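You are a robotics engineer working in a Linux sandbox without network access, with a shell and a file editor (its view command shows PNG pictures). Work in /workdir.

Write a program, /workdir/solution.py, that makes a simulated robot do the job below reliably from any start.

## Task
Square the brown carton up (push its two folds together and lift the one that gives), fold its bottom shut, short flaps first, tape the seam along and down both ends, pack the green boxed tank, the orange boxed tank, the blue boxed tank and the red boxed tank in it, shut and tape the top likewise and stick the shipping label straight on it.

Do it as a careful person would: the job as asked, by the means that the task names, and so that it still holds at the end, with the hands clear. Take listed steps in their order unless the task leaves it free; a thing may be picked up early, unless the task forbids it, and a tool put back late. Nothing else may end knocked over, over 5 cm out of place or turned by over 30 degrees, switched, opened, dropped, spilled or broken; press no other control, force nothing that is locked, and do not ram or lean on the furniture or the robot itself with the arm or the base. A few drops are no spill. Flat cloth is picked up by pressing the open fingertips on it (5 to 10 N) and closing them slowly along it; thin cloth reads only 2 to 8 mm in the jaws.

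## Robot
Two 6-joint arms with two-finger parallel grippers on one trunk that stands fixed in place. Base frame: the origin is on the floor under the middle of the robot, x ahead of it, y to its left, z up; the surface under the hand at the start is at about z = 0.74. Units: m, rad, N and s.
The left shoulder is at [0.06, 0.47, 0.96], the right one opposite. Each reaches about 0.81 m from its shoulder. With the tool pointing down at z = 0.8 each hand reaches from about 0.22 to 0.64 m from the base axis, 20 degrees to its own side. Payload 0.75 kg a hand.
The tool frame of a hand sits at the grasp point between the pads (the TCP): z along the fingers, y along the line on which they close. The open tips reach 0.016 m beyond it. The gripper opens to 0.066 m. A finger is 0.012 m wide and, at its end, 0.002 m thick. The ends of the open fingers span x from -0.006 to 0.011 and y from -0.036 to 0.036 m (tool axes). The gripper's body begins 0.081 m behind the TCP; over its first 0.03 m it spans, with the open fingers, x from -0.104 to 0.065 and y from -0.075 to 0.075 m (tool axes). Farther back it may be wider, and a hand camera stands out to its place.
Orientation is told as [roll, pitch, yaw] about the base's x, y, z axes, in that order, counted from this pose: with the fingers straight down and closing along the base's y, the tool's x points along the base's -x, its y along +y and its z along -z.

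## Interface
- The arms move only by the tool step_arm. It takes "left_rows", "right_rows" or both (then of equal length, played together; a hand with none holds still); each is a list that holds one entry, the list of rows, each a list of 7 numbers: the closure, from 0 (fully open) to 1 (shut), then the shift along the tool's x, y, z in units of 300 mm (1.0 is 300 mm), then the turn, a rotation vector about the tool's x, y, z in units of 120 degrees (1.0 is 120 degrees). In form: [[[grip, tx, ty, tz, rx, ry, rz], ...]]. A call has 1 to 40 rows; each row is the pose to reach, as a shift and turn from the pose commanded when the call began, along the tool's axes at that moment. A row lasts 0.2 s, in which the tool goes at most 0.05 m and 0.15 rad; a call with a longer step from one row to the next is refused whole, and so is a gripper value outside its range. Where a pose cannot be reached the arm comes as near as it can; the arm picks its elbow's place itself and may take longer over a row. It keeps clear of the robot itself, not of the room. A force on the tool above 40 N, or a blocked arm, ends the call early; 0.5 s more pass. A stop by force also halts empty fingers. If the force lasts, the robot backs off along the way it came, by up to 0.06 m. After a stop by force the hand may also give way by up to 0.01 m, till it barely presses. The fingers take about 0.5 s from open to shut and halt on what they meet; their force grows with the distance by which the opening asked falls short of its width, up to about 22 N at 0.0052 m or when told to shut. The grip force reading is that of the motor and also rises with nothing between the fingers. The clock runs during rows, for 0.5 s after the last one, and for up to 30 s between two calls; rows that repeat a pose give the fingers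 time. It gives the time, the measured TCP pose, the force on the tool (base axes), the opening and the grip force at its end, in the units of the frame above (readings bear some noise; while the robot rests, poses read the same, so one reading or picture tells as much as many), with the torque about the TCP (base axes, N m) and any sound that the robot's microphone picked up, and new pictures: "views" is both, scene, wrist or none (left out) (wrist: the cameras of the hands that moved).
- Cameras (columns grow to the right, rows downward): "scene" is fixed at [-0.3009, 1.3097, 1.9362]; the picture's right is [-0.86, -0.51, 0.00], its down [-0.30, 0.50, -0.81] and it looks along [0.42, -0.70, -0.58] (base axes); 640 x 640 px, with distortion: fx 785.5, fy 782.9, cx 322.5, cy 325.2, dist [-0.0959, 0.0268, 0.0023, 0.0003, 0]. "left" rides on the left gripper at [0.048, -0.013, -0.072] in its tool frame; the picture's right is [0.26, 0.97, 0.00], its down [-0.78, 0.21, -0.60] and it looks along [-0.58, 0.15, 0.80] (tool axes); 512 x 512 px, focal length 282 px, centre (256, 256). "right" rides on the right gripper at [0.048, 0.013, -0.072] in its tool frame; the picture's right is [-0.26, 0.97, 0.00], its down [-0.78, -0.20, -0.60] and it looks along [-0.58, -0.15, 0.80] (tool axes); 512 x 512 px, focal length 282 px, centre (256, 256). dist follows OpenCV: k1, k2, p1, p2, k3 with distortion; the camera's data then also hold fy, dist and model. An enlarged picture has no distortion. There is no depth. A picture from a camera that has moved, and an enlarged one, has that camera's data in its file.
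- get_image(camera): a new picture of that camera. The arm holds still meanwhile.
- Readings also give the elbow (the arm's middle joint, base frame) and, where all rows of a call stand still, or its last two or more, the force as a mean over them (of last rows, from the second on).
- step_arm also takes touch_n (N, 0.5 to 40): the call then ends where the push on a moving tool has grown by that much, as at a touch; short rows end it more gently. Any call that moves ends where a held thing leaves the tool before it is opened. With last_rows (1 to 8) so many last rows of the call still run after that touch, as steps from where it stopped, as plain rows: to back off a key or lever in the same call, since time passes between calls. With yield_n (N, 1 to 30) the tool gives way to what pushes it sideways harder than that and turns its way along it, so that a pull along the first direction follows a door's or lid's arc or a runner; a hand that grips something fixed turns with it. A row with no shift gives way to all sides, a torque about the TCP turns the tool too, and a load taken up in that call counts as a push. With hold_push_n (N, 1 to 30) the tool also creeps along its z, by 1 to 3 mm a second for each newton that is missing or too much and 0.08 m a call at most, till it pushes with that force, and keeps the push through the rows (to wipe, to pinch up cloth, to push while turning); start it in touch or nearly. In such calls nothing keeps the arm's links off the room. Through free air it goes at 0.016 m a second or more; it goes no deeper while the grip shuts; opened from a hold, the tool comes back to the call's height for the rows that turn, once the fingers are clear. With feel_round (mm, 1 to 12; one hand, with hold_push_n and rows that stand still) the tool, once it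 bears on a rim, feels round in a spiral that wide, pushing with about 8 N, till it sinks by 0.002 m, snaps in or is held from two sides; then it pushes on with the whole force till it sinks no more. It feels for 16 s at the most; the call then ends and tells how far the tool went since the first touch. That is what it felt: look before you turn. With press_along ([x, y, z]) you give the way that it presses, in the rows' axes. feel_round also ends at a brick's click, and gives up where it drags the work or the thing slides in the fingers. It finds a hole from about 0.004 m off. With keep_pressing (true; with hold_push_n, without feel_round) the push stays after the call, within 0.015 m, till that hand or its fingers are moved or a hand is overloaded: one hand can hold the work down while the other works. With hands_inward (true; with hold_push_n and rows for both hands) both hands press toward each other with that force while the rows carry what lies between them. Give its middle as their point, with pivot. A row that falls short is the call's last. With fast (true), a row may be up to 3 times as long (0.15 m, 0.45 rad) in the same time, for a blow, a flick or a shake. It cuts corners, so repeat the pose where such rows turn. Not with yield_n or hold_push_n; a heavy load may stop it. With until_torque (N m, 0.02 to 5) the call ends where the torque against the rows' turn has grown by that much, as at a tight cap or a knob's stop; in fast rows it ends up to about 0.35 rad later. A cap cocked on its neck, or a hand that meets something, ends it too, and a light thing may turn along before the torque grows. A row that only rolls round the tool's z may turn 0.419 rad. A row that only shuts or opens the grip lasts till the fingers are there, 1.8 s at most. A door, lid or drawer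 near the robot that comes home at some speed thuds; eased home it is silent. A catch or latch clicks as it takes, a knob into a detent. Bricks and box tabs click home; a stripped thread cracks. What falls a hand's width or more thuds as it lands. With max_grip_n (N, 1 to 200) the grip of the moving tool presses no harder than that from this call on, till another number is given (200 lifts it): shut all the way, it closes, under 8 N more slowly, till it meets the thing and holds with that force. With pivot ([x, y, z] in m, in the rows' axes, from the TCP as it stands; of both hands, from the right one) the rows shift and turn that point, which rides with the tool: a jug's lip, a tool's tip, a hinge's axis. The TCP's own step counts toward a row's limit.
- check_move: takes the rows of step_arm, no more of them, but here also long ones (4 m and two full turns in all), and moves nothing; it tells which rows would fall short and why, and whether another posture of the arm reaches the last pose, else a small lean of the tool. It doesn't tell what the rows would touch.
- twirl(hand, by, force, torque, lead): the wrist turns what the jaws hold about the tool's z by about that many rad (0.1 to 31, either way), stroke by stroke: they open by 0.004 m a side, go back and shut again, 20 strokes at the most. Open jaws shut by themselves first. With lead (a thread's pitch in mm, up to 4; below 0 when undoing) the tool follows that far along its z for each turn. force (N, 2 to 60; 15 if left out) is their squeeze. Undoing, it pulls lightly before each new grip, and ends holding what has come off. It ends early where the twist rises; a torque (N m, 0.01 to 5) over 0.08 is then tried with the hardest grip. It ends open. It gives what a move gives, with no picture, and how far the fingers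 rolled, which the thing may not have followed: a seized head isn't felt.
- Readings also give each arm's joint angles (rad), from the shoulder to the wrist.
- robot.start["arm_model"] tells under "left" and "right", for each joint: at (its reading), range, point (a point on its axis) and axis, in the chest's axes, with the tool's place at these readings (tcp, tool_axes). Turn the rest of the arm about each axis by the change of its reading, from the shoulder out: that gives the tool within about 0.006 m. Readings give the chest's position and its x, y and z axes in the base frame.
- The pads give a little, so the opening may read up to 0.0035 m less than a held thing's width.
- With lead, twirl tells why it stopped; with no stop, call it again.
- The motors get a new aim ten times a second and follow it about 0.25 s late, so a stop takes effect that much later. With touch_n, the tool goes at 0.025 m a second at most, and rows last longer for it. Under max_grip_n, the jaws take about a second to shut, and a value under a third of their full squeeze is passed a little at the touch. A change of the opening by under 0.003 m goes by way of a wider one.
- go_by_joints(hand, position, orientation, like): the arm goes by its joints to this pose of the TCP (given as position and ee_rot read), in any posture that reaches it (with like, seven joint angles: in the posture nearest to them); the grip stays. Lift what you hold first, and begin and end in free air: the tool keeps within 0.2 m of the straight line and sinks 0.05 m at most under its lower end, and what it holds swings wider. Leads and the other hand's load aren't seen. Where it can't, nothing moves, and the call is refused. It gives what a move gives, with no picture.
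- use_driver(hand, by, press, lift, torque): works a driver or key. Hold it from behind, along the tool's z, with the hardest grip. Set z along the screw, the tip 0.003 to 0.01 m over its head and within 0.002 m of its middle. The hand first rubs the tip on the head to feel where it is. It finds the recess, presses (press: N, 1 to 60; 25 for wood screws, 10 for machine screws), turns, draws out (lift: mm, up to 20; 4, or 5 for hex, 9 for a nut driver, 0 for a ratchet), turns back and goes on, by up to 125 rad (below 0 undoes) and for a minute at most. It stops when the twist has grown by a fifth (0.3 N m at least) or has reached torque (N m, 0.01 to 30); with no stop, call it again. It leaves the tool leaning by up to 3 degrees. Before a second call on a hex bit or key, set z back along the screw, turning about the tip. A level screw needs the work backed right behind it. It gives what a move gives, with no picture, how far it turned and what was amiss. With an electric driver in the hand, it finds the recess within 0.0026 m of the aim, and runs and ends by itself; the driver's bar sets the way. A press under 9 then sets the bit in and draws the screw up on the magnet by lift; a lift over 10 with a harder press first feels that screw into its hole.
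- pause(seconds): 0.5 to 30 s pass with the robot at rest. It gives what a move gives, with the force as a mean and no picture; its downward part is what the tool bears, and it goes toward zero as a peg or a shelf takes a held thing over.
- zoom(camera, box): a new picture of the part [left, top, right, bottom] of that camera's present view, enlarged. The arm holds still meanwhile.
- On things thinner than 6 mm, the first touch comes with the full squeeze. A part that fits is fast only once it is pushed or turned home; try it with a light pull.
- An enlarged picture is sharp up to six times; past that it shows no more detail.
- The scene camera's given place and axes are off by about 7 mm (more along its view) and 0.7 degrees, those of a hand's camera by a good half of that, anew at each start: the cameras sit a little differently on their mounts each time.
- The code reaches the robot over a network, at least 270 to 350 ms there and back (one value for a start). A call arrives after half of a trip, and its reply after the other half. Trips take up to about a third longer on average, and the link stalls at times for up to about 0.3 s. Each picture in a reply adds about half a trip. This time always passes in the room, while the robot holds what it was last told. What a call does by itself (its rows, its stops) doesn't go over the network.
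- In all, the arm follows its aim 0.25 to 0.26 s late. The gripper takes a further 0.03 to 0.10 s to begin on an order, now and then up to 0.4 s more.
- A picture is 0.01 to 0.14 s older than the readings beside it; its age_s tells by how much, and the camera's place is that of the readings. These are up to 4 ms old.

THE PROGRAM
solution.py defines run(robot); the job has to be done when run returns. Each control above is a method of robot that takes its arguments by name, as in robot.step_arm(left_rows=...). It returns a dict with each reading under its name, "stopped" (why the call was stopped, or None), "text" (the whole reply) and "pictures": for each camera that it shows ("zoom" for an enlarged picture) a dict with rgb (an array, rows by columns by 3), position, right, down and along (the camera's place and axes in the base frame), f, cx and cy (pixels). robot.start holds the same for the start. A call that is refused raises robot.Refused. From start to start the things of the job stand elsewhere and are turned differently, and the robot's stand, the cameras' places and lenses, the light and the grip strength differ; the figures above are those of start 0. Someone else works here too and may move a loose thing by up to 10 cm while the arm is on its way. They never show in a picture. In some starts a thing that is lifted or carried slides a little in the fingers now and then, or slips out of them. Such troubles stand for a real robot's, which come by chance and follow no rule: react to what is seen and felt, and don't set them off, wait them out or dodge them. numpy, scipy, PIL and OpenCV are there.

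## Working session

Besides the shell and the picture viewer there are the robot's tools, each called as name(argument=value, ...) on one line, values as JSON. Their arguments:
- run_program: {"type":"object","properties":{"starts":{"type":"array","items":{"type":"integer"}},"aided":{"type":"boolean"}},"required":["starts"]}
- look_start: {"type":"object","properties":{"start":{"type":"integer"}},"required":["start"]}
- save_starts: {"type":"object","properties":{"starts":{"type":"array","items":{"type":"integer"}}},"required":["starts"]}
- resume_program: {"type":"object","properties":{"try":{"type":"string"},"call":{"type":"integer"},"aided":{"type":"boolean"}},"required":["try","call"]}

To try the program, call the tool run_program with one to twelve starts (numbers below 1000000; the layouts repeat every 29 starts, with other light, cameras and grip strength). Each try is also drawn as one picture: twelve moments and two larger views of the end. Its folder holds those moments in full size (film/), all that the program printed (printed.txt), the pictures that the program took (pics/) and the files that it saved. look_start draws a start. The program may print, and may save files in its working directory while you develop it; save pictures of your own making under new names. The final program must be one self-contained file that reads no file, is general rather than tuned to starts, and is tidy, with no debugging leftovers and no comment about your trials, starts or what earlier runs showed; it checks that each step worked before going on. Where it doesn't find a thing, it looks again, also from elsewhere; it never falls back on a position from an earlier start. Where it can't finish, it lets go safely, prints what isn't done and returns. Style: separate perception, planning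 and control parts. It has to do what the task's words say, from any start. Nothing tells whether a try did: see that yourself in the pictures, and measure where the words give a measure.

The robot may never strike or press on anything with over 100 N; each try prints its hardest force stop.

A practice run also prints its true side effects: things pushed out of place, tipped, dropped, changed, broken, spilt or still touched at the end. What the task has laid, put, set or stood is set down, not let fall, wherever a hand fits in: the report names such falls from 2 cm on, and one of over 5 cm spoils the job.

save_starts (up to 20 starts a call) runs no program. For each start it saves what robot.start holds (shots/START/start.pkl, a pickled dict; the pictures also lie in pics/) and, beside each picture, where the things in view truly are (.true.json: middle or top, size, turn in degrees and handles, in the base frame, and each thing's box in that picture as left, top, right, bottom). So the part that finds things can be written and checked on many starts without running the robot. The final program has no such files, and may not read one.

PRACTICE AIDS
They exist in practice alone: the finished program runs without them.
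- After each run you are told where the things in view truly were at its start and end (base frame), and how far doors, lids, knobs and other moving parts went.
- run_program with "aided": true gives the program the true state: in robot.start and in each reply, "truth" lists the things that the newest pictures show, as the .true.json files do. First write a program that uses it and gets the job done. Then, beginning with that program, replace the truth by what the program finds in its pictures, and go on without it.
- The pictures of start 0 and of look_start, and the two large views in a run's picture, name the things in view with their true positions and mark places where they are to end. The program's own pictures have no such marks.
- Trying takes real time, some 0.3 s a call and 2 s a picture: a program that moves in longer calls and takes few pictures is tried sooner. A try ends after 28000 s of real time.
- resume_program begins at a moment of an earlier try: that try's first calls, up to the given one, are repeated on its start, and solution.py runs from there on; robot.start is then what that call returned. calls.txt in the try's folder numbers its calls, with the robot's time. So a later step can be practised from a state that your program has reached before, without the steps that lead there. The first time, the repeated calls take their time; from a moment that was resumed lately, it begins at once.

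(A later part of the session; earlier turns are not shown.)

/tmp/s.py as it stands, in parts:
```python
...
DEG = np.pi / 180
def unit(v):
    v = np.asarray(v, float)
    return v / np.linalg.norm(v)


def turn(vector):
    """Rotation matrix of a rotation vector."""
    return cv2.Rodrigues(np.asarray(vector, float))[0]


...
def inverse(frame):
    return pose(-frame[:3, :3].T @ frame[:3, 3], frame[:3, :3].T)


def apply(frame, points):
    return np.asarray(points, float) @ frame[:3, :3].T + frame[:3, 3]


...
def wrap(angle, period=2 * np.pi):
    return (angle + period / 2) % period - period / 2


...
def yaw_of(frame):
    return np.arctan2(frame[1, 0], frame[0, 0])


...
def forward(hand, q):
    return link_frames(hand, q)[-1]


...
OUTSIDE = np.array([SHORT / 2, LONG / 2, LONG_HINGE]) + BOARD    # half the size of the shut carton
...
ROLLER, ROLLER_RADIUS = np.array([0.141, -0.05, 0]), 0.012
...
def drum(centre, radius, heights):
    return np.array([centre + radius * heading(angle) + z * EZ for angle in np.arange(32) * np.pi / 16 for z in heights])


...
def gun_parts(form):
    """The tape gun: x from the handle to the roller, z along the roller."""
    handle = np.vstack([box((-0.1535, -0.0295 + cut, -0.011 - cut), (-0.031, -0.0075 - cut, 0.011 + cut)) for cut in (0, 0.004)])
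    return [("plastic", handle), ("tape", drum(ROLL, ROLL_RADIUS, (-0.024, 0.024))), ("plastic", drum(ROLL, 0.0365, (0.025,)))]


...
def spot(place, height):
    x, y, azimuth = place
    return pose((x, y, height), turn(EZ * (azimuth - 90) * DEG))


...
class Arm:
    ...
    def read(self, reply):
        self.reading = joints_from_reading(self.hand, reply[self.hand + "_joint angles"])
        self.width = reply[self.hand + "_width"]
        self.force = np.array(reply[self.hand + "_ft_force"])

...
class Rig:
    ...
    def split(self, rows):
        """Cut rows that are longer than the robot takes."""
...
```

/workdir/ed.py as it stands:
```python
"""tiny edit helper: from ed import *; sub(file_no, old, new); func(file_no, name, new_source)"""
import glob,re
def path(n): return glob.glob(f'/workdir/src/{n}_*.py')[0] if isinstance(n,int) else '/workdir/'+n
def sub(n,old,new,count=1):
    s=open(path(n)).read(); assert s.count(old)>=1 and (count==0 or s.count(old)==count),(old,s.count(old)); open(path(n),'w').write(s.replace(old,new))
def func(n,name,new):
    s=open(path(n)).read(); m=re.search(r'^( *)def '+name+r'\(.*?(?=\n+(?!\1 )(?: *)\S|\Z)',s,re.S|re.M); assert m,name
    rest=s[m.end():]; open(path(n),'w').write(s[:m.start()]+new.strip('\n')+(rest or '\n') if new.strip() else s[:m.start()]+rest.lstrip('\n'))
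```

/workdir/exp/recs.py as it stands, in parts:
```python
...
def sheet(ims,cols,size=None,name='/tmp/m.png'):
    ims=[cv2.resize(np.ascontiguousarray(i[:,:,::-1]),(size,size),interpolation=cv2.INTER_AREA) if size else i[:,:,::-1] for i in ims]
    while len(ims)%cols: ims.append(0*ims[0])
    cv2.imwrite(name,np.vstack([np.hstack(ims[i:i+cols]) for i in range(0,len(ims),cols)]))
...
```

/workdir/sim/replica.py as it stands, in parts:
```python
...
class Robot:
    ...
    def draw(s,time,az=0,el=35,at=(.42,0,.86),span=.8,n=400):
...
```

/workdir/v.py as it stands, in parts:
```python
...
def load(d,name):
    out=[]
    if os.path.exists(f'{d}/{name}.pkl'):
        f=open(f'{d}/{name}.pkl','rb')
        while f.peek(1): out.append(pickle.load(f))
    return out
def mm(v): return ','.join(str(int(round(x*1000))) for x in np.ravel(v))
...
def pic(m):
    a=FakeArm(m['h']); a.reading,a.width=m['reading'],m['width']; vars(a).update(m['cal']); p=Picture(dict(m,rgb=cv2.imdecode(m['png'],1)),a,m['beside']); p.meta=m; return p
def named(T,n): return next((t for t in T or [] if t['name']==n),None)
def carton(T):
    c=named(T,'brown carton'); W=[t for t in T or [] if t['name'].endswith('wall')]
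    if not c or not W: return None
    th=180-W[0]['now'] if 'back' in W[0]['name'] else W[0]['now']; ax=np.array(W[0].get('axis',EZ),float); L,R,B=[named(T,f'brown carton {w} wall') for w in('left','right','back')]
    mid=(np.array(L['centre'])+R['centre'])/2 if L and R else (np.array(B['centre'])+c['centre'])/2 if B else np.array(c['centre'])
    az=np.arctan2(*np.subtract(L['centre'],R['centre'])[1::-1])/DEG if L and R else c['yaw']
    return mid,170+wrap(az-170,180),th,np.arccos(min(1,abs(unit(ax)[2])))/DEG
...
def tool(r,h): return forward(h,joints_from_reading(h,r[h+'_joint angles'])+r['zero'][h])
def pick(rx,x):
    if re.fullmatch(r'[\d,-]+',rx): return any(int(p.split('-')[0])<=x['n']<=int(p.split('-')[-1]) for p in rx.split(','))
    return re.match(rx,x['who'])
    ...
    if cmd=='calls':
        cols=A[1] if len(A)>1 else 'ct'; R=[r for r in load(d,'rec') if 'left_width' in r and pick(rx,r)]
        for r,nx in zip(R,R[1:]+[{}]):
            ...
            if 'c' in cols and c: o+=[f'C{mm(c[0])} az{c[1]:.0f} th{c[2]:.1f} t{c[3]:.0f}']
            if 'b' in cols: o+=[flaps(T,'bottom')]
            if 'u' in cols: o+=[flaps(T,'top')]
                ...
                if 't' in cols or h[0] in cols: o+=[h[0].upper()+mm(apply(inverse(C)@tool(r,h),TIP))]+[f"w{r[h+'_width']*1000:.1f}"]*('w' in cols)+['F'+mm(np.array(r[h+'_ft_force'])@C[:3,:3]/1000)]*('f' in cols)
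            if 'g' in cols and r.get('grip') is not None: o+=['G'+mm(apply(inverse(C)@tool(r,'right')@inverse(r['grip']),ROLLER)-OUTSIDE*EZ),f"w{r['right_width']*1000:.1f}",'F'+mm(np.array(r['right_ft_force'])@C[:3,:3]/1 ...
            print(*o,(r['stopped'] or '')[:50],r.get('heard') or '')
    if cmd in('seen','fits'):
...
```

```bash
cd /workdir && ./v.py shots 055 'run_tape:(311|328)' 300 4 | tail -1; python3 - <<'E'
import sys; sys.argv=['v']; exec(open('/workdir/v.py').read().split("if __name__")[0])
ims=[]
for s in (1,2,4,6,8):
    d=f'runs/055_start{s}'; n0=[m for m in load(d,'marks') if m['step']==4][0]['n']
    M=[m for m in load(d,'meta') if m['n']>n0][:2]
    for m in M: ims.append(cv2.imdecode(m['png'],1)[30:286,128:384])
    ims.append([m for m in load(d,'cams') if m['who']=='run_tape:328'][0]['rgb'][100:300,100:300])
sheet(ims,5,256)
E
```

```text
20 pictures
```

View /tmp/m.png

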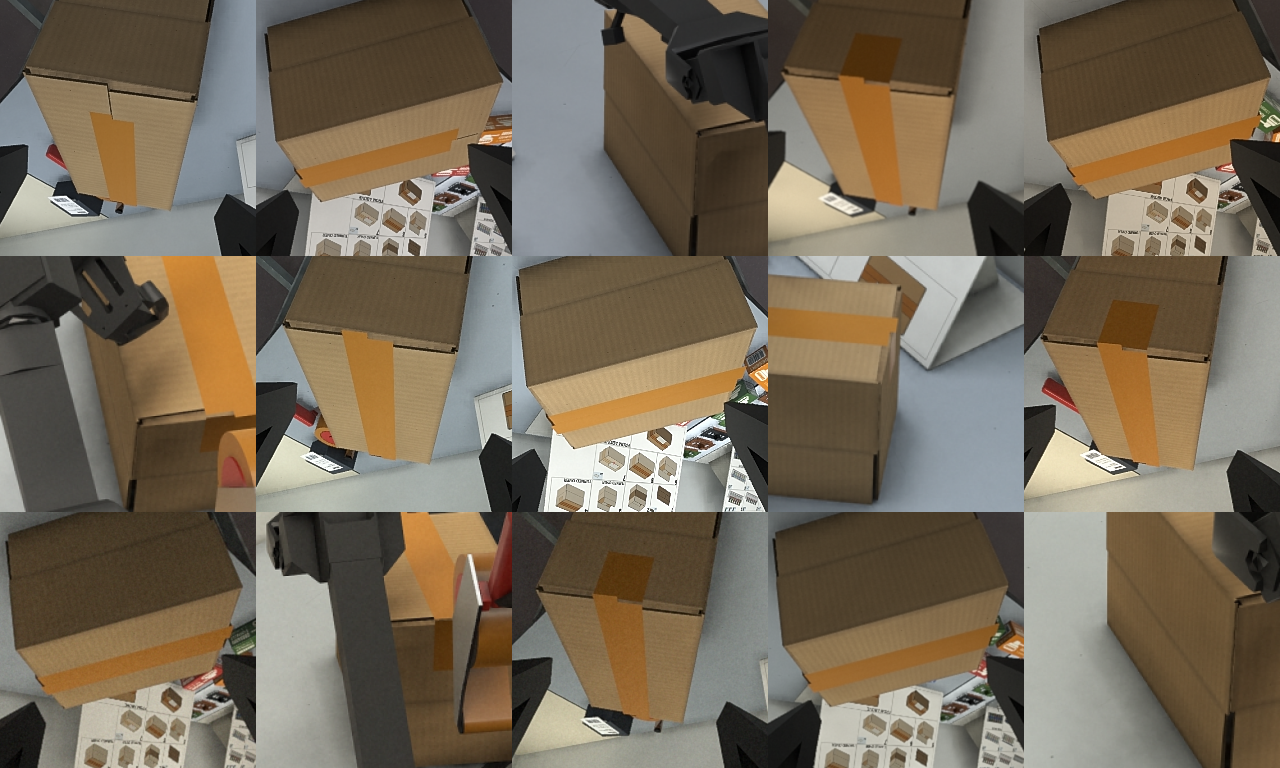

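```bash
cd /workdir && sed -n 36,50p exp/tape.py | cut -c1-400; python3 - <<'E'
import sys; sys.argv=['v']; exec(open('/workdir/v.py').read().split("if __name__")[0])
R=load('runs/055_start1','rec'); r=[r for r in R if r['n']==234][0]
print(named(r['truth'],'red tape gun')); print([t['name'] for t in r['truth']]); print(r['text'][:900])
E
```

```text
    g.move({h:[gun_at(N,.135,.008,45),gun_at(N,.141,-.003,20)]},speed=.03,push={h:-2*t}); gst(g,'round')
    g.move({h:[gun_at(N,.139,-.05,15)]},speed=.03,push={h:-7*t}); gst(g,'down'); S(.12)
    g.move({h:[gun_at(N,.15,-.05,40),gun_at(N,.15,-.05,75)]},speed=.03,push={h:0*t}); gst(g,'cut')
    g.move({h:[gun_at(N,.19,-.05,65)]},speed=.05); gst(g,'off'); S(.12)

def roller_true(g):
    t=tr(g,'red tape gun'); G=g['right'].tool@inverse(GRIP); N=shifted(standing(g),g.extra['N'][2,3]*EZ)
    if not t: return mm(apply(inverse(N)@G,ROLLER)),'est'
    c,hd=apply(inverse(G),[t['centre'],t['handles'][0]]); a,b=unit([.0935,.018,0]),unit(c-hd)
    return mm(apply(inverse(N)@G,c+turn(np.cross(a,b))@ROLLER)),mm(apply(inverse(N)@G,ROLLER))
def roll_to(g,N,pts_,**k):
    g.robot._q=True
    for y,z,psi in pts_:
        g.move({'right':gun_at(N,y,z,psi)},speed=.04,**k)
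        pickle.dump(dict(n=g.robot.n,arms={h:vars(a) for h,a in g.arms.items()},extra=g.extra),MARKS); MARKS.flush()
{'name': 'red tape gun', 'centre': [0.323, 0.036, 1.085], 'size': [0.307, 0.125, 0.058], 'yaw': -42.0, 'tilt': 90, 'foot_top_z': [0.919, 1.25], 'handles': [[0.281, 0.074, 1.161]]}
['brown carton', 'boxed tank', 'brown carton inside', 'boxed tank', 'boxed tank', 'boxed tank', 'shipping label', 'brown carton back bottom flap', 'red tape gun', 'brown carton back wall', 'brown carton left bottom flap', 'brown carton front bottom flap', 'brown carton left wall', 'brown carton right bottom flap', 'brown carton back top flap', 'brown carton right wall']
time: 439.4
left_position: [0.4334, 0.0413, 0.9411]
left_ee_rot: [-0.086, -0.688, -1.972]
left_ft_force: [-5.3, 5.3, 15.3]
left_wrist_torque: [-0.12, -0.46, 0.14]
left_width: 0.0644
left_grasp_force: 0.1
left_joint angles: [0.63, 0.738, 0.0, 0.99, 0.702, 1.389, -1.497]
left_elbow: [0.259, 0.325, 1.1419]
right_position: [0.2989, 0.0621, 1.1202]
right_ee_rot: [-0.726, -0.89, 1.417]
right_ft_force: [-1.4, -6.8, -3.8]
right_wrist_torque: [0.12, 0.16, 0.03]
right_width: 0.022
right_grasp_force: 23.2
right_joint angles: [1.368, 0.307, 0.0, 1.311, -0.962, 0.883, 0.698]
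right_elbow: [0.09, -0.326, 1.228]
right joints allow a turn about the tool's z of: [2.269, -3.665]
chest position: [-0.0004, 0.0001, 0.9598]
chest axes: [[1.0, 0.0, 0.0003], [0.0, 1.0, -0.0001], [-0.0003, 0.0001, 1.0]]
heard: rip
stops so far: 1, the hardest at 40 N
```

```bash
cd /workdir && python3 - <<'E'
from ed import *
sub('v.py','''def pick(rx,x):''','''def true_roller(r):
    T=r['truth']; t=named(T,'red tape gun'); c=carton(T); G=tool(r,'right')@inverse(r['grip']); W=[named(T,'brown carton'+w) for w in('',' back wall')]
    if not(t and c and all(W)): return None
    mid=(np.array(W[0]['centre'])+W[1]['centre'])/2; az=yaw_of(r['carton'])/DEG+90; az+=wrap(W[0]['yaw']-az,180); N=spot((*mid[:2],az),mid[2]+OUTSIDE[2])
    a,b=G[:3,:3]@unit([.0935,.018,0]),unit(np.subtract(t['centre'],t['handles'][0])); w=np.cross(a,b)
    return apply(inverse(N),t['centre']+turn(w)@G[:3,:3]@ROLLER),w@G[:3,:3]/DEG
def pick(rx,x):''')
sub('v.py',"R=[r for r in load(d,'rec') if 'left_width' in r and pick(rx,r)]","""R=load(d,'rec')
        for r,nx in zip(R,R[1:]): r['truth']=nx.get('truth') if nx['call']=='zoom' else r.get('truth')
        R=[r for r in R if 'left_width' in r and pick(rx,r)]; print('#',tag)""")
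sub('v.py',"""f"w{r['right_width']*1000:.1f}",'F'+mm(np.array(r['right_ft_force'])@C[:3,:3]/1000)]
""","""f"w{r['right_width']*1000:.1f}"]+(['T'+mm(t[0]),f'd{t[1][2]:.0f}'] if (t:=true_roller(r)) else [])
""")
E
./v.py calls 055 'run_tape:3(09|1[16]|2[1-6])|surface:299' ga | awk '/^#/{printf "\n%s\n",$0; next} {printf "%s %s %s %s %s| ", $2,$3,$5,$6,$7}'
```

```text
# 0

# 1
299 G0,-143,-53 T6,-144,-50 d-0 | 299 G0,-140,-51 T3,-142,-50 d0 | 299 G-1,-140,-52 T4,-141,-49 d-0 | 299 G-1,-140,-52 T3,-141,-49 d-1 | 309 G-2,-138,-45 T4,-142,-47 d1 rip| 311 G-1,-137,-31 T4,-141,-36 d2 rip| 311 G-1,-135,-15 T2,-141,-21 d3 | 311 G-2,-135,-1 T3,-142,-7 d3 rip| 299 G-1,-118,17 T4,-121,17 d1 | 299 G-2,-118,16 T4,-121,17 d1 | 316 G-10,-108,9 T-5,-109,12 d0 rip| 316 G-11,-79,10 T-8,-81,12 d0 rip| 316 G-9,-54,9 T-7,-53,12 d-0 rip| 316 G-10,-22,9 T-7,-22,12 d-0 rip| 321 G-7,14,10 T0,16,11 d-0 rip| 321 G-7,53,9 T-1,56,12 d-0 rip| 321 G-5,94,9 T0,96,12 d0 rip| 321 G-5,115,10 T1,119,11 d-0 | 322 G-2,145,0 T2,148,1 d-0 | 299 G-2,146,-12 T4,150,-11 d-0 | 299 G-2,144,-12 T3,147,-11 d0 | 299 G-2,140,-13 T3,144,-13 d-1 | 299 G-2,138,-14 T4,143,-13 d-0 | 299 G-3,138,-14 T3,142,-13 d-0 | 325 G-3,129,-7 T2,143,-16 d-4 | 325 G-4,128,-20 T1,143,-30 d-5 | 325 G-4,127,-34 T0,141,-45 d-4 | 325 G-3,127,-52 T-2,142,-64 d-5 | 326 G-1,163,-50 T-1,185,-47 d-5 snap| 
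# 2
299 G-1,-144,-51 T5,-146,-49 d-1 | 299 G-1,-140,-51 T5,-142,-49 d-1 | 299 G-1,-140,-52 T6,-141,-49 d-1 | 299 G-1,-140,-51 T5,-142,-51 d-0 | 309 G-2,-138,-45 T5,-141,-46 d0 rip| 311 G-3,-138,-31 T4,-142,-33 d1 rip| 311 G-2,-137,-15 T5,-141,-18 d1 rip| 311 G-2,-137,-1 T6,-141,-5 d1 | 299 G-1,-116,13 T6,-119,14 d1 | 299 G0,-117,13 T8,-121,12 d1 | 299 G0,-117,12 T8,-121,12 d1 | 299 G2,-117,12 T9,-122,11 d1 | 299 G1,-117,12 T10,-121,12 d1 | 316 G-6,-110,9 T2,-111,11 d0 rip| 316 G-5,-83,11 T3,-81,12 d-1 rip| 316 G-6,-53,10 T2,-54,12 d0 rip| 316 G-6,-24,10 T2,-23,12 d-0 rip| 321 G-4,13,10 T9,15,12 d-0 rip| 321 G-2,50,10 T12,52,12 d-0 rip| 321 G-2,88,11 T10,92,11 d-0 rip,| 321 G-2,110,10 T11,115,10 d-1 rip| 322 G-2,143,-6 T9,148,-7 d-0 | 299 G0,144,-10 T13,148,-10 d-0 | 299 G0,141,-10 T12,146,-11 d-0 | 299 G1,138,-10 T13,142,-11 d-0 | 299 G-1,137,-12 T11,142,-13 d-0 | 299 G0,136,-12 T14,141,-13 d-0 | 325 G-1,132,-7 T11,140,-10 d-2 rip| 325 G-3,131,-20 T8,142,-27 d-3 rip| 325 G-4,130,-33 T9,142,-39 d-3 | 325 G-3,130,-50 T9,142,-57 d-3 rip| 326 G3,164,-48 T14,177,-46 d-3 | 
# 4
299 G0,-143,-54 T1,-147,-47 d-1 | 299 G-1,-141,-55 T-1,-145,-50 d-0 | 299 G0,-138,-55 T-2,-142,-49 d-1 | 299 G0,-137,-56 T-1,-141,-50 d-1 | 299 G-1,-137,-56 T-1,-140,-48 d-1 | 309 G-2,-135,-49 T0,-141,-48 d1 rip| 311 G-3,-133,-33 T-3,-141,-32 d1 rip| 311 G-3,-133,-17 T-2,-142,-19 d2 rip| 311 G-2,-132,0 T-3,-136,6 d1 | 299 G-2,-117,15 T-1,-122,19 d1 | 299 G-2,-117,13 T0,-121,17 d1 | 299 G-2,-118,11 T-1,-120,17 d1 | 299 G-3,-118,8 T-3,-122,13 d1 | 299 G-2,-117,8 T-2,-122,13 d1 | 299 G-2,-118,6 T0,-121,12 d1 | 299 G0,-117,6 T0,-121,11 d1 | 299 G-1,-117,5 T0,-121,12 d1 | 299 G1,-118,5 T1,-119,12 d0 | 299 G1,-118,5 T-1,-121,11 d1 | 316 G-5,-111,4 T-6,-108,12 d-1 | 316 G-5,-83,4 T-6,-81,12 d-1 rip| 316 G-6,-54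,4 T-5,-53,11 d-1 rip| 316 G-5,-26,3 T-5,-22,12 d-1 rip| 321 G-5,10,3 T-1,14,11 d-1 rip| 321 G-3,49,4 T3,53,12 d-1 rip| 321 G-1,88,4 T4,92,12 d-1 rip,| 321 G-3,109,5 T3,113,12 d-0 rip| 322 G-1,144,-6 T4,151,-1 d-0 | 299 G-2,147,-6 T3,157,-3 d-1 | 299 G-2,146,-6 T3,155,-3 d-1 | 325 G0,127,2 T5,136,6 d-1 | 325 G-1,132,-10 T3,141,-8 d-1 | 325 G-1,131,-27 T3,141,-27 d-1 | 325 G-2,131,-46 T4,142,-43 d-2 | 326 G3,157,-48 T7,163,-40 d-1 snap| 
# 6
299 G1,-143,-50 T1,-145,-44 d-0 | 299 G0,-140,-51 T1,-142,-46 d0 | 299 G-1,-139,-52 T0,-141,-46 d-0 | 299 G0,-139,-51 T2,-141,-44 d-0 | 309 G-1,-138,-47 T0,-141,-44 d1 rip| 311 G-2,-137,-30 T-2,-142,-28 d1 rip| 311 G-2,-136,-17 T-1,-141,-15 d1 rip| 311 G0,-131,5 T1,-134,9 d1 rip| 299 G-1,-117,14 T1,-119,20 d1 | 299 G-1,-117,13 T1,-119,19 d1 | 299 G-1,-117,11 T1,-119,17 d1 | 299 G0,-117,11 T1,-119,16 d1 | 299 G0,-118,9 T1,-119,14 d1 | 299 G-1,-118,7 T1,-119,13 d1 | 299 G0,-117,6 T1,-119,12 d1 | 299 G1,-116,5 T3,-117,11 d1 | 299 G2,-116,5 T2,-116,12 d0 | 299 G2,-116,5 T4,-114,12 d0 | 316 G-4,-107,5 T-5,-105,11 d-0 | 316 G-5,-80,5 T-5,-77,12 d0 rip| 316 G-4,-52,5 T-5,-47,12 d-1 rip| 316 G-4,-23,5 T-5,-20,12 d-0 rip| 321 G-4,16,6 T0,20,12 d-0 rip| 321 G-1,52,6 T2,56,12 d-0 rip| 321 G-1,90,7 T4,97,11 d-1 rip,| 321 G-2,113,7 T4,118,12 d1 rip| 322 G-2,147,-4 T2,155,-2 d0 | 299 G-2,145,-3 T1,153,-1 d0 | 299 G-3,143,-2 T2,153,-2 d-0 | 299 G-3,139,-3 T2,148,-1 d0 | 299 G-3,137,-4 T1,146,-3 d-0 | 299 G-2,134,-4 T4,143,-3 d0 | 299 G-2,133,-5 T3,142,-3 d-0 | 299 G-2,132,-3 T1,142,-4 d-0 | 325 G-2,124,5 T4,137,5 d-1 | 325 G-1,125,3 T5,138,2 d-1 | 325 G3,127,1 T6,136,4 d1 | 325 G-3,128,-41 T-1,142,-43 d-2 rip| 326 G2,155,-49 T3,165,-43 d-1 | 
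# 8
299 G1,-144,-52 T10,-149,-48 d0 | 299 G0,-141,-51 T12,-145,-48 d-0 | 299 G0,-138,-52 T12,-143,-48 d0 | 299 G0,-136,-52 T10,-141,-47 d-0 | 299 G1,-137,-52 T11,-142,-48 d0 | 309 G-1,-135,-46 T9,-141,-43 d0 rip| 311 G-2,-135,-31 T5,-141,-29 d1 rip| 311 G-1,-135,-15 T6,-141,-12 d0 rip| 311 G0,-128,6 T9,-134,9 d1 rip| 299 G0,-116,15 T7,-118,19 d1 | 299 G-1,-116,13 T7,-118,18 d0 | 299 G0,-116,13 T7,-118,18 d0 | 299 G-1,-116,11 T7,-118,15 d0 | 299 G0,-116,11 T7,-118,15 d0 | 299 G0,-117,10 T7,-118,14 d0 | 299 G1,-116,9 T9,-120,13 d1 | 316 G-7,-107,6 T0,-105,12 d-0 | 316 G-7,-81,5 T2,-77,12 d-1 rip| 316 G-7,-51,5 T1,-49,12 d-0 rip| 316 G-7,-24,5 T1,-20,12 d-1 rip| 321 G-7,14,5 T5,19,12 d-0 rip| 321 G-4,52,6 T7,57,12 d-0 rip| 321 G-3,88,6 T10,95,11 d-0 rip,| 321 G-3,110,8 T10,119,11 d-1 rip| 322 G-4,144,-6 T8,153,-4 d-0 | 299 G-1,145,-6 T12,154,-5 d-0 | 299 G-2,144,-5 T11,154,-6 d-1 | 299 G-2,141,-5 T10,150,-4 d-0 | 299 G-1,138,-5 T10,147,-6 d-1 | 299 G-1,135,-5 T11,145,-6 d-1 | 299 G-2,133,-5 T10,142,-4 d-0 | 325 G-1,128,3 T12,138,3 d-1 | 325 G0,127,3 T13,137,3 d-1 | 325 G-2,130,-25 T9,141,-27 d-1 rip| 325 G-3,129,-45 T9,141,-45 d-1 rip| 326 G3,156,-48 T15,167,-43 d-1 | 
```

```bash
cd /workdir && python3 - <<'E'
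import sys; sys.argv=['v']; exec(open('/workdir/v.py').read().split("if __name__")[0])
ims=[]
for s in (2,4):
    d=f'runs/055_start{s}'; R=load(d,'rec'); grip=[r['grip'] for r in R if r['grip'] is not None][0]
    M=[m for m in load(d,'meta') if m['who'].startswith('take_gun')][-3:]
    F=[x for x in load(d,'seen') if x['who'].startswith('find') and x['name']=='gun_parts'][-1]['frame']
    for k,m in enumerate(M):
        p=pic(m); G=F if k==0 else forward('right',p.reading+p.arm.zero)@inverse(grip)
        ims.append(draw(p,gun_parts(())+[('dark',drum(ROLLER,ROLLER_RADIUS,(-.025,.025)))],G))
sheet(ims,3,420)
E
```

```text
(no output)
```

View /tmp/m.png

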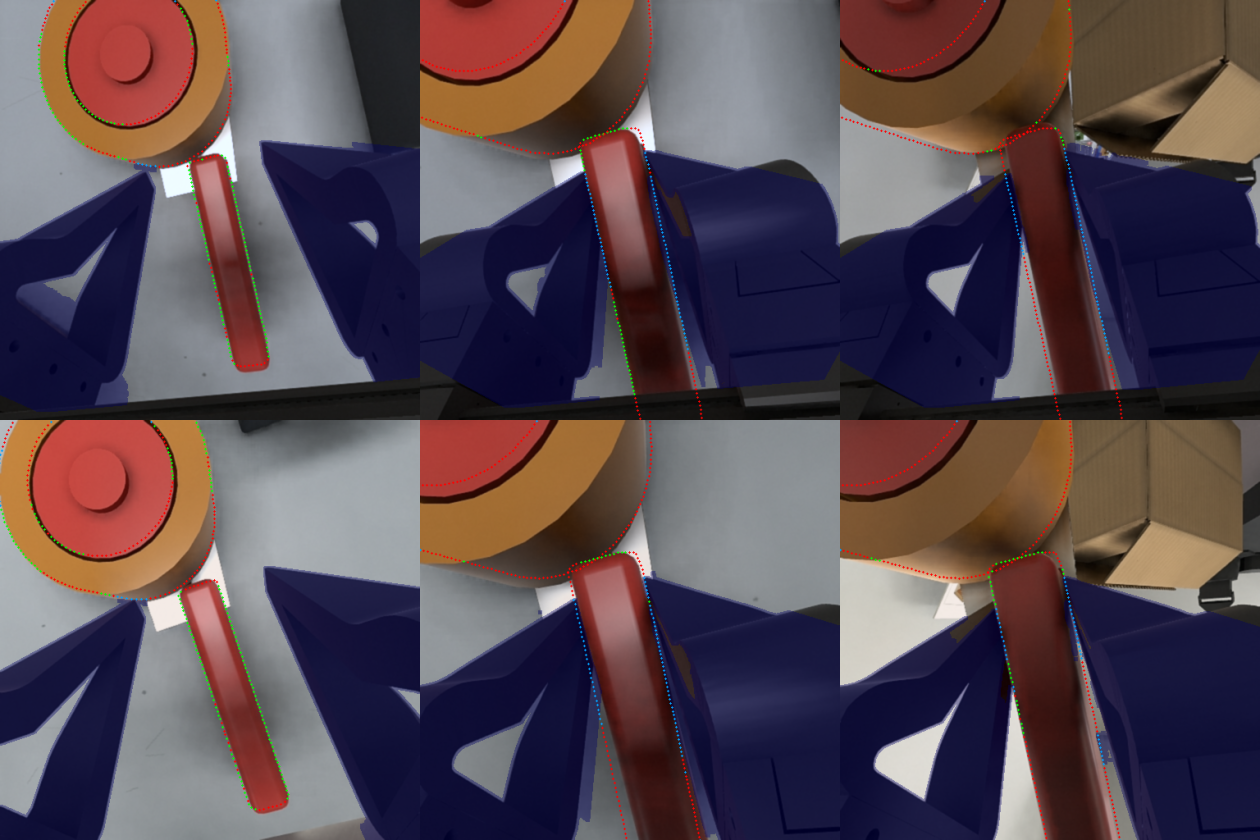

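```bash
cd /workdir && python3 - <<'E'
from ed import *
sub('v.py',"            if 'b' in cols:","""            if 'k' in cols and c: N=inverse(spot((*c[0][:2],c[1]),c[0][2])); o+=[f"K{mm(p)}/{wrap(t['yaw']-c[1]-90,180):.0f}" for t in T if t['name']=='boxed tank' and np.linalg.norm((p:=apply(N,t['centre']))[:2])<.15]
            if 'b' in cols:""")
E
./v.py calls 055:8 'pack' clwk; ./v.py calls 055:2 'pack' clwk; ./v.py seen 055 carton | awk '$2>260'; ./v.py shots 055:8 'pack:41[57]' 320 4
```

```text
# 8
316 408 C403,-12,792 az174 th87.6 t0 L185,145,213 w65.7  
327 413 C403,-12,792 az174 th87.6 t0 K-10,-40,181/1 L-40,-41,191 w49.9  
330 415 C403,-12,792 az174 th87.6 t0 K-4,-45,29/1 L-36,-45,33 w49.9  
332 416 C403,-12,792 az174 th87.6 t0 K-6,-43,28/1 L-37,-42,29 w49.9  
334 417 C403,-12,792 az174 th87.6 t0 K-7,-42,-21/1 L-39,-41,-19 w49.9  
336 419 C403,-12,792 az174 th87.6 t0 K-8,-41,-24/1 L-40,-42,-18 w58.0  
338 420 C403,-12,792 az174 th87.6 t0 K-7,-40,-24/1 L-39,-41,3 w58.0  
340 423 C452,-18,792 az178 th87.6 t0 K-7,-41,-24/1 L-38,-19,-19 w66.0  
342 426 C452,-18,792 az178 th87.6 t0 K-7,-41,-24/1 L-39,-1,164 w66.0  
352 413 C452,-17,792 az178 th87.6 t0 K-7,-40,-24/1 K-7,94,182/-4 L-38,44,193 w49.9  
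355 415 C433,-20,805 az179 th87.6 t8 K-7,-44,-19/1 K-3,70,31/-4 L-41,39,48 w49.9  
361 416 C414,-22,814 az177 th87.6 t18 K-11,-6,-26/-3 K1,50,4/-3 L-37,40,31 w49.9  
363 417 C397,-22,816 az180 th87.6 t22 K-17,-24,-21/-5 K-3,32,-17/-5 L-43,38,13 w49.8  
365 419 C393,-24,813 az179 th87.6 t22 K-15,-29,-19/2 K-4,83,-59/3 L-46,38,13 w56.1  
367 420 C388,-17,808 az180 th87.6 t19 K-16,-27,-20/2 K-4,87,-54/2 L-37,41,12 w57.8  
369 423 C409,-10,792 az188 th87.6 t0 K-17,24,-21/2 K-6,99,-24/3 L-29,19,-19 w65.8  
371 426 C408,-10,792 az188 th87.6 t0 K-17,23,-21/2 K-5,98,-24/3 L-30,-8,159 w65.8  
383 413 C408,-10,792 az188 th87.6 t0 K-17,23,-21/2 K-5,98,-24/3 K-23,-22,182/-13 L-38,-33,191 w49.9  
386 415 C412,-19,792 az185 th87.6 t0 K-17,31,-20/2 K-4,99,-24/2 K-10,-22,19/-11 L-35,-33,32 w49.9  
392 416 C412,-19,792 az185 th87.6 t0 K-17,32,-20/2 K-4,99,-24/2 K-12,-22,18/-11 L-36,-33,28 w49.9  
394 417 C411,-22,792 az182 th87.6 t0 K-17,34,-20/1 K-5,99,-24/2 K-14,-25,-15/-8 L-44,-34,-7 w49.9  
396 419 C409,-22,792 az182 th87.6 t0 K-16,42,-19/1 K-4,98,-24/2 K-17,-25,-25/-6 L-39,-32,-18 w57.9  
398 420 C409,-22,792 az182 th87.6 t0 K-16,40,-20/1 K-4,98,-24/2 K-16,-25,-25/-6 L-38,-32,8 w57.9  
400 426 C409,-22,792 az182 th87.6 t0 K-16,40,-20/1 K-4,98,-24/2 K-16,-25,-25/-6 L-37,0,168 w57.9  
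412 413 C409,-22,792 az182 th87.6 t0 K-16,40,-20/1 K-4,98,-24/2 K-16,-25,-25/-6 K2,38,180/-8 L-36,31,190 w49.9  
415 415 C404,-22,798 az182 th87.6 t6 K-16,38,-24/1 K-4,96,-34/2 K-16,-27,-23/-6 K4,31,24/-8 L-37,30,35 w49.9  
421 416 C403,-22,798 az182 th87.6 t6 K-17,39,-24/1 K-5,95,-34/2 K-16,-27,-22/-6 K2,30,22/-8 L-40,30,33 w49.9  
423 417 C404,-26,800 az183 th87.6 t7 K-18,36,-25/1 K-5,95,-36/2 K-17,-28,-23/-6 K-2,25,22/-8 L-48,23,34 w50.1 stopped in row 7 (left hand): the force on the too 
# 2
312 408 C388,-19,792 az174 th87.6 t0 L188,145,213 w66.0  
321 413 C388,-18,792 az174 th87.6 t0 K-9,-44,183/1 L-35,-45,191 w49.9  
324 415 C388,-19,792 az174 th87.6 t0 K-8,-44,29/0 L-36,-46,32 w49.9  
326 416 C388,-19,792 az174 th87.6 t0 K-8,-43,28/0 L-37,-43,30 w49.9  
328 417 C388,-19,792 az174 th87.6 t0 K-10,-41,-19/0 L-38,-43,-17 w49.9  
330 419 C388,-19,792 az174 th87.6 t0 K-10,-39,-24/2 L-40,-43,-18 w58.1  
332 420 C388,-19,792 az174 th87.6 t0 K-10,-39,-25/2 L-37,-41,2 w58.1  
334 423 C438,-25,792 az178 th87.6 t0 K-11,-39,-25/2 L-38,-20,-19 w66.0  
336 426 C438,-25,792 az178 th87.6 t0 K-11,-39,-25/2 L-37,3,164 w66.0  
346 413 C438,-25,792 az178 th87.6 t0 K-11,-39,-25/2 K-2,93,182/-2 L-36,42,189 w49.9  
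349 415 C424,-26,792 az180 th87.6 t0 K-10,-39,-25/2 K0,74,54/-4 L-39,35,56 w49.9  
351 416 C424,-26,792 az180 th87.6 t0 K-10,-39,-25/2 K0,73,54/-4 L-38,34,56 w49.9 stopped in row 1 (left hand): the force on the too 
1 272 carto 0.92/244 417,-45,870 137 -3,90,90,90,90,3,1,3,0 | true 408,-40,871 az138 th88 b90,90,90,90 u0,_,1,_
1 284 carto 0.94/241 406,-48,870 167 -2,90,90,90,90,0,-1,-1,0 | true 397,-44,871 az168 th88 b90,90,90,90 u0,_,1,-0
1 308 carto 0.90/242 391,-14,794 174 2,0,0,6,3,90,90,90,90 | true 382,-10,792 az175 th88 b_,90,90,90 u0,-0,1,0
1 319 carto 0.86/220 404,-14,794 174 3,0,0,6,4,90,90,90,90 | true 396,-9,792 az176 th88 b_,90,90,90 u0,-0,1,0
2 275 carto 0.92/267 417,-45,870 139 -2,90,90,90,90,3,2,0,0 | true 411,-49,871 az139 th88 b90,90,90,90 u0,_,1,_
2 287 carto 0.93/250 405,-49,870 168 -2,90,90,90,90,1,0,2,1 | true 398,-53,871 az167 th88 b90,90,90,90 u0,_,1,0
2 311 carto 0.97/237 394,-15,794 174 3,-1,1,2,1,90,90,90,90 | true 388,-19,792 az174 th88 b_,90,90,90 u0,-0,1,0
4 281 carto 0.91/234 416,-44,870 138 -2,90,90,90,90,3,3,1,0 | true 418,-48,871 az137 th88 b90,90,90,90 u0,_,1,_
4 293 carto 0.91/225 407,-48,870 168 -3,90,90,90,90,0,0,1,0 | true 408,-50,871 az168 th88 b90,90,90,90 u0,_,1,0
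4 317 carto 0.90/243 407,-15,794 175 2,0,0,1,2,90,90,90,90 | true 408,-18,792 az174 th88 b_,90,90,90 u0,-0,1,0
6 281 carto 0.90/263 416,-52,870 139 -2,90,90,90,90,-1,0,0,0 | true 421,-53,871 az139 th88 b90,90,90,90 u0,_,1,_
6 293 carto 0.96/250 408,-48,870 168 -2,90,90,90,90,0,0,0,0 | true 412,-49,871 az168 th88 b90,90,90,90 u0,_,0,0
6 317 carto 0.85/218 406,-15,794 174 3,4,0,1,3,90,90,90,90 | true 411,-16,792 az174 th88 b_,90,90,90 u0,-0,0,0
8 279 carto 0.92/251 419,-48,870 138 -2,90,90,90,90,2,0,1,0 | true 426,-48,871 az138 th88 b90,90,90,90 u0,_,2,_
8 291 carto 0.93/252 406,-48,870 168 -2,90,90,90,90,0,0,1,0 | true 414,-48,871 az168 th88 b90,90,90,90 u0,_,1,-0
8 315 carto 0.85/211 395,-12,794 175 2,3,0,6,4,90,90,90,90 | true 403,-12,792 az174 th88 b_,90,90,90 u0,-0,1,-0
8 pictures
```

View /tmp/m.png

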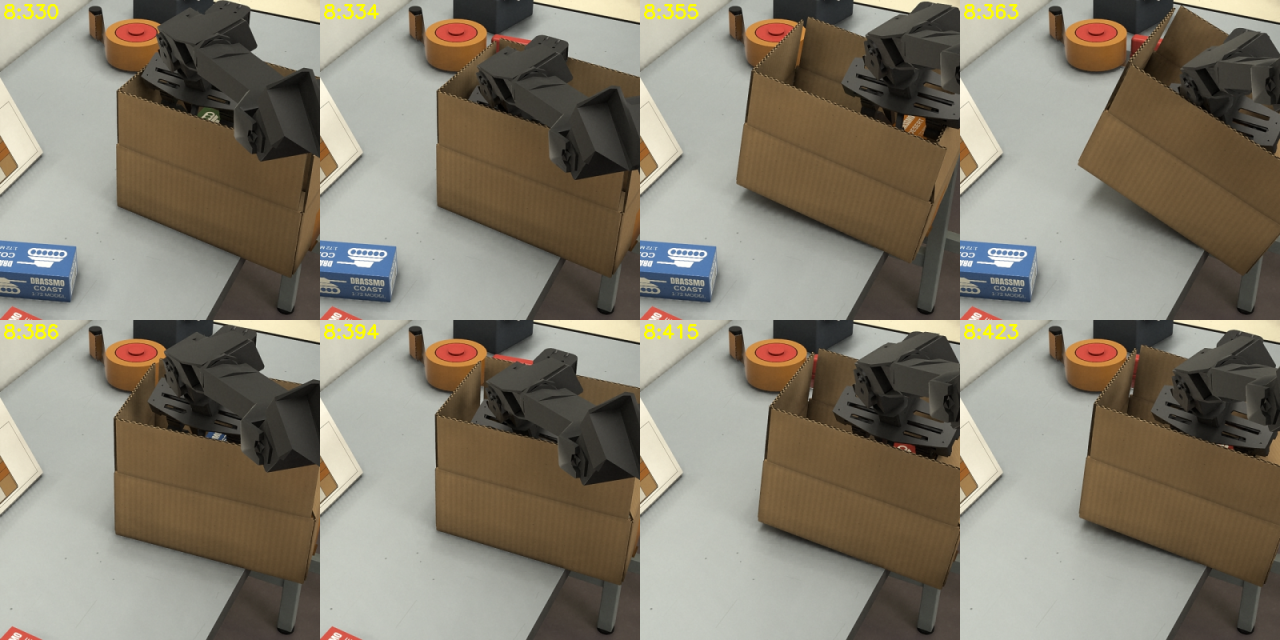

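```bash
cd /workdir && ./v.py calls 055 'pack' ulf | awk '/^#/{n=0;print} n++<9 && n>2' ; grep -n "rail\|bracket\|cam\b\|wrist2\|motor" sim/replica.py | cut -c1-420; ./v.py calls 055:0 '62-80' ctwa
```

```text
# 0
# 1
331 413 0,-0,1,0 L-36,-45,198 F7,10,-4  
334 415 0,_,1,0 L-37,-46,40 F0,-1,1  
336 416 0,_,1,0 L-37,-43,30 F0,0,0  
338 417 0,_,1,0 L-37,-42,-20 F3,2,4  
340 419 0,_,1,0 L-37,-41,-24 F-1,0,2  
342 420 0,_,1,0 L-38,-42,3 F0,-1,-3  
344 423 0,_,0,0 L-36,-22,-20 F-7,-8,-3  
# 2
321 413 0,-0,1,0 L-35,-45,191 F7,9,-3  
324 415 0,_,1,0 L-36,-46,32 F-1,-2,1  
326 416 0,_,1,0 L-37,-43,30 F9,9,-1  
328 417 0,_,1,0 L-38,-43,-17 F-1,-1,3  
330 419 0,_,0,0 L-40,-43,-18 F-3,-5,5  
332 420 0,_,0,0 L-37,-41,2 F-1,-1,-3  
334 423 _,-0,0,0 L-38,-20,-19 F-8,-8,-3  
# 4
329 413 0,-0,1,0 L-37,-44,196 F2,3,1  
# 6
# 8
327 413 0,-0,1,-0 L-40,-41,191 F6,8,-4  
330 415 0,_,1,-0 L-36,-45,33 F-2,-1,1  
332 416 0,_,1,-0 L-37,-42,29 F9,8,0  
334 417 0,_,1,-0 L-39,-41,-19 F0,0,3  
336 419 0,_,0,-0 L-40,-42,-18 F2,0,6  
338 420 0,_,0,-0 L-39,-41,3 F0,0,-3  
340 423 _,-0,-1,-0 L-38,-19,-19 F-7,-7,-4  
20:<body pos="0 0 0.3" gravcomp="1">{J(3)}<geom name="{h}.wrist" size="0.038" {c} mass=".1"/><body gravcomp="1">{J(4)}<geom name="{h}.wrist2" type="capsule" fromto="0 0 0 0 0 0.03" size="0.03" {c} mass=".1"/>
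22:{box(h+'.motor',(-.03,-.03,-.165),(.03,.03,-.096),c+' mass=".35"')}{box(h+'.rail',(-.02,-.075,-.096),(.02,.075,-.072),c+' mass=".1"')}
23:{box(h+'.bracket',(-.104,-.024,-.137),(-.06,.024,-.092),c+' mass=".05"')}{box(h+'.strut',(-.06,-.012,-.137),(-.03,.012,-.115),c+' mass=".01"')}{box(h+'.cam',(.041,s*.015-.012,-.092),(.065,s*.015+.012,-.068),c+' mass=".01"')}{fing}
# 0
62 132 C448,9,746 az91 th2.0 t90 L-1,139,3 w65.0 R3,-280,4 w65.9  
63 133 C450,9,746 az91 th2.0 t90 L0,139,3 w65.9 R4,-280,4 w65.9  
64 134 C450,10,754 az91 th2.0 t90 L0,139,3 w65.9 R4,-279,18 w65.9  
65 135 C462,9,754 az92 th3.4 t90 L11,138,2 w65.3 R19,-279,20 w65.9  
66 136 C460,9,754 az91 th7.8 t90 L12,138,3 w65.3 R13,-280,21 w65.8  
67 137 C462,14,774 az91 th22.2 t90 L11,138,3 w65.3 R6,-269,63 w65.9  
68 139 C466,55,820 az92 th71.7 t89 L14,133,2 w65.9 R3,-179,154 w65.9  
69 141 C467,4,768 az92 th17.9 t90 L14,132,3 w65.9 R0,-306,67 w65.9  
70 143 C464,-10,768 az95 th17.4 t90 L0,118,54 w65.9 R1,-305,109 w65.9  
71 56 C464,-10,768 az95 th17.4 t90 L5,141,63 w65.9 R1,-285,109 w65.9  
72 56 C464,-10,768 az95 th17.4 t90 L-115,84,247 w65.9 R2,-284,111 w65.9  
73 56 C464,-10,768 az95 th17.4 t90 L-115,84,246 w65.9 R5,-292,112 w65.9  
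74 56 C464,-10,768 az95 th17.4 t90 L-116,85,246 w65.9 R-129,-233,245 w65.9  
77 151 C464,-10,768 az95 th17.4 t90 L1,104,51 w65.9 R-156,-231,246 w65.9  
78 151 C464,-10,768 az95 th17.4 t90 L0,105,49 w65.9 R1,-254,95 w65.9  
79 152 C464,-10,768 az95 th17.4 t90 L-1,105,20 w65.8 R1,-254,62 w65.9  
80 153 C464,-10,768 az95 th17.4 t90 L-1,106,19 w65.4 R0,-254,51 w65.9 stopped in row 3 (left hand): the force on the too 
```

```bash
cd /workdir && ./v.py calls 055:1 'pack' cklu | tail -14; ./v.py pics 055:8 'pack' 320 4
```

```text
344 423 C396,-10,792 az176 th87.6 t0 K-2,-90,-24/11 0,_,0,0 L-36,-22,-20  
346 426 C396,-10,793 az175 th87.6 t0 K-1,-90,-25/12 0,-0,0,0 L-38,0,162  
356 413 C396,-10,793 az175 th87.6 t0 K-1,-90,-25/12 K-16,45,185/-1 0,-0,0,0 L-43,45,193  
359 415 C396,-10,792 az176 th87.6 t0 K-2,-90,-24/11 K-11,42,29/-2 _,-0,0,0 L-39,42,33  
365 416 C396,-10,792 az176 th87.6 t0 K-2,-90,-24/11 K-9,41,28/-2 _,-0,0,0 L-38,42,31  
367 417 C396,-10,792 az176 th87.6 t0 K-2,-90,-24/11 K-8,42,-21/-1 _,-0,0,0 L-36,41,-19  
369 419 C396,-10,792 az176 th87.6 t0 K-2,-90,-24/11 K-8,41,-24/-1 _,-0,0,0 L-36,42,-20  
371 420 C396,-10,792 az176 th87.6 t0 K-2,-90,-24/11 K-8,40,-24/-2 _,-0,0,0 L-38,43,9  
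373 423 C350,-6,792 az174 th87.6 t0 K-1,-90,-24/12 K-8,41,-24/-1 0,_,0,0 L-35,22,-14  
375 426 C350,-6,792 az174 th87.6 t0 K-1,-90,-24/12 K-8,41,-24/-1 0,-0,0,0 L-38,0,167  
387 413 C350,-6,792 az174 th87.6 t0 K-1,-90,-24/12 K-8,41,-24/-1 K-11,-76,182/1 0,-0,0,0 L-42,-30,197  
390 415 C354,-2,794 az171 th87.6 t1 K-1,-90,-25/12 K-8,42,-24/-1 K-9,-81,40/4 -3,_,0,0 L-41,-38,52  
396 416 C356,-2,798 az171 th87.6 t3 K-2,-89,-28/12 K-8,43,-22/-1 K-10,-83,35/4 -0,_,0,0 L-40,-42,52  
398 417 C358,1,797 az170 th87.6 t2 K-3,-89,-28/11 K-8,43,-24/-1 K-11,-85,36/5 -3,_,0,0 L-43,-44,51 stopped in row 4 (left hand): the force on the too 
7 pictures
```

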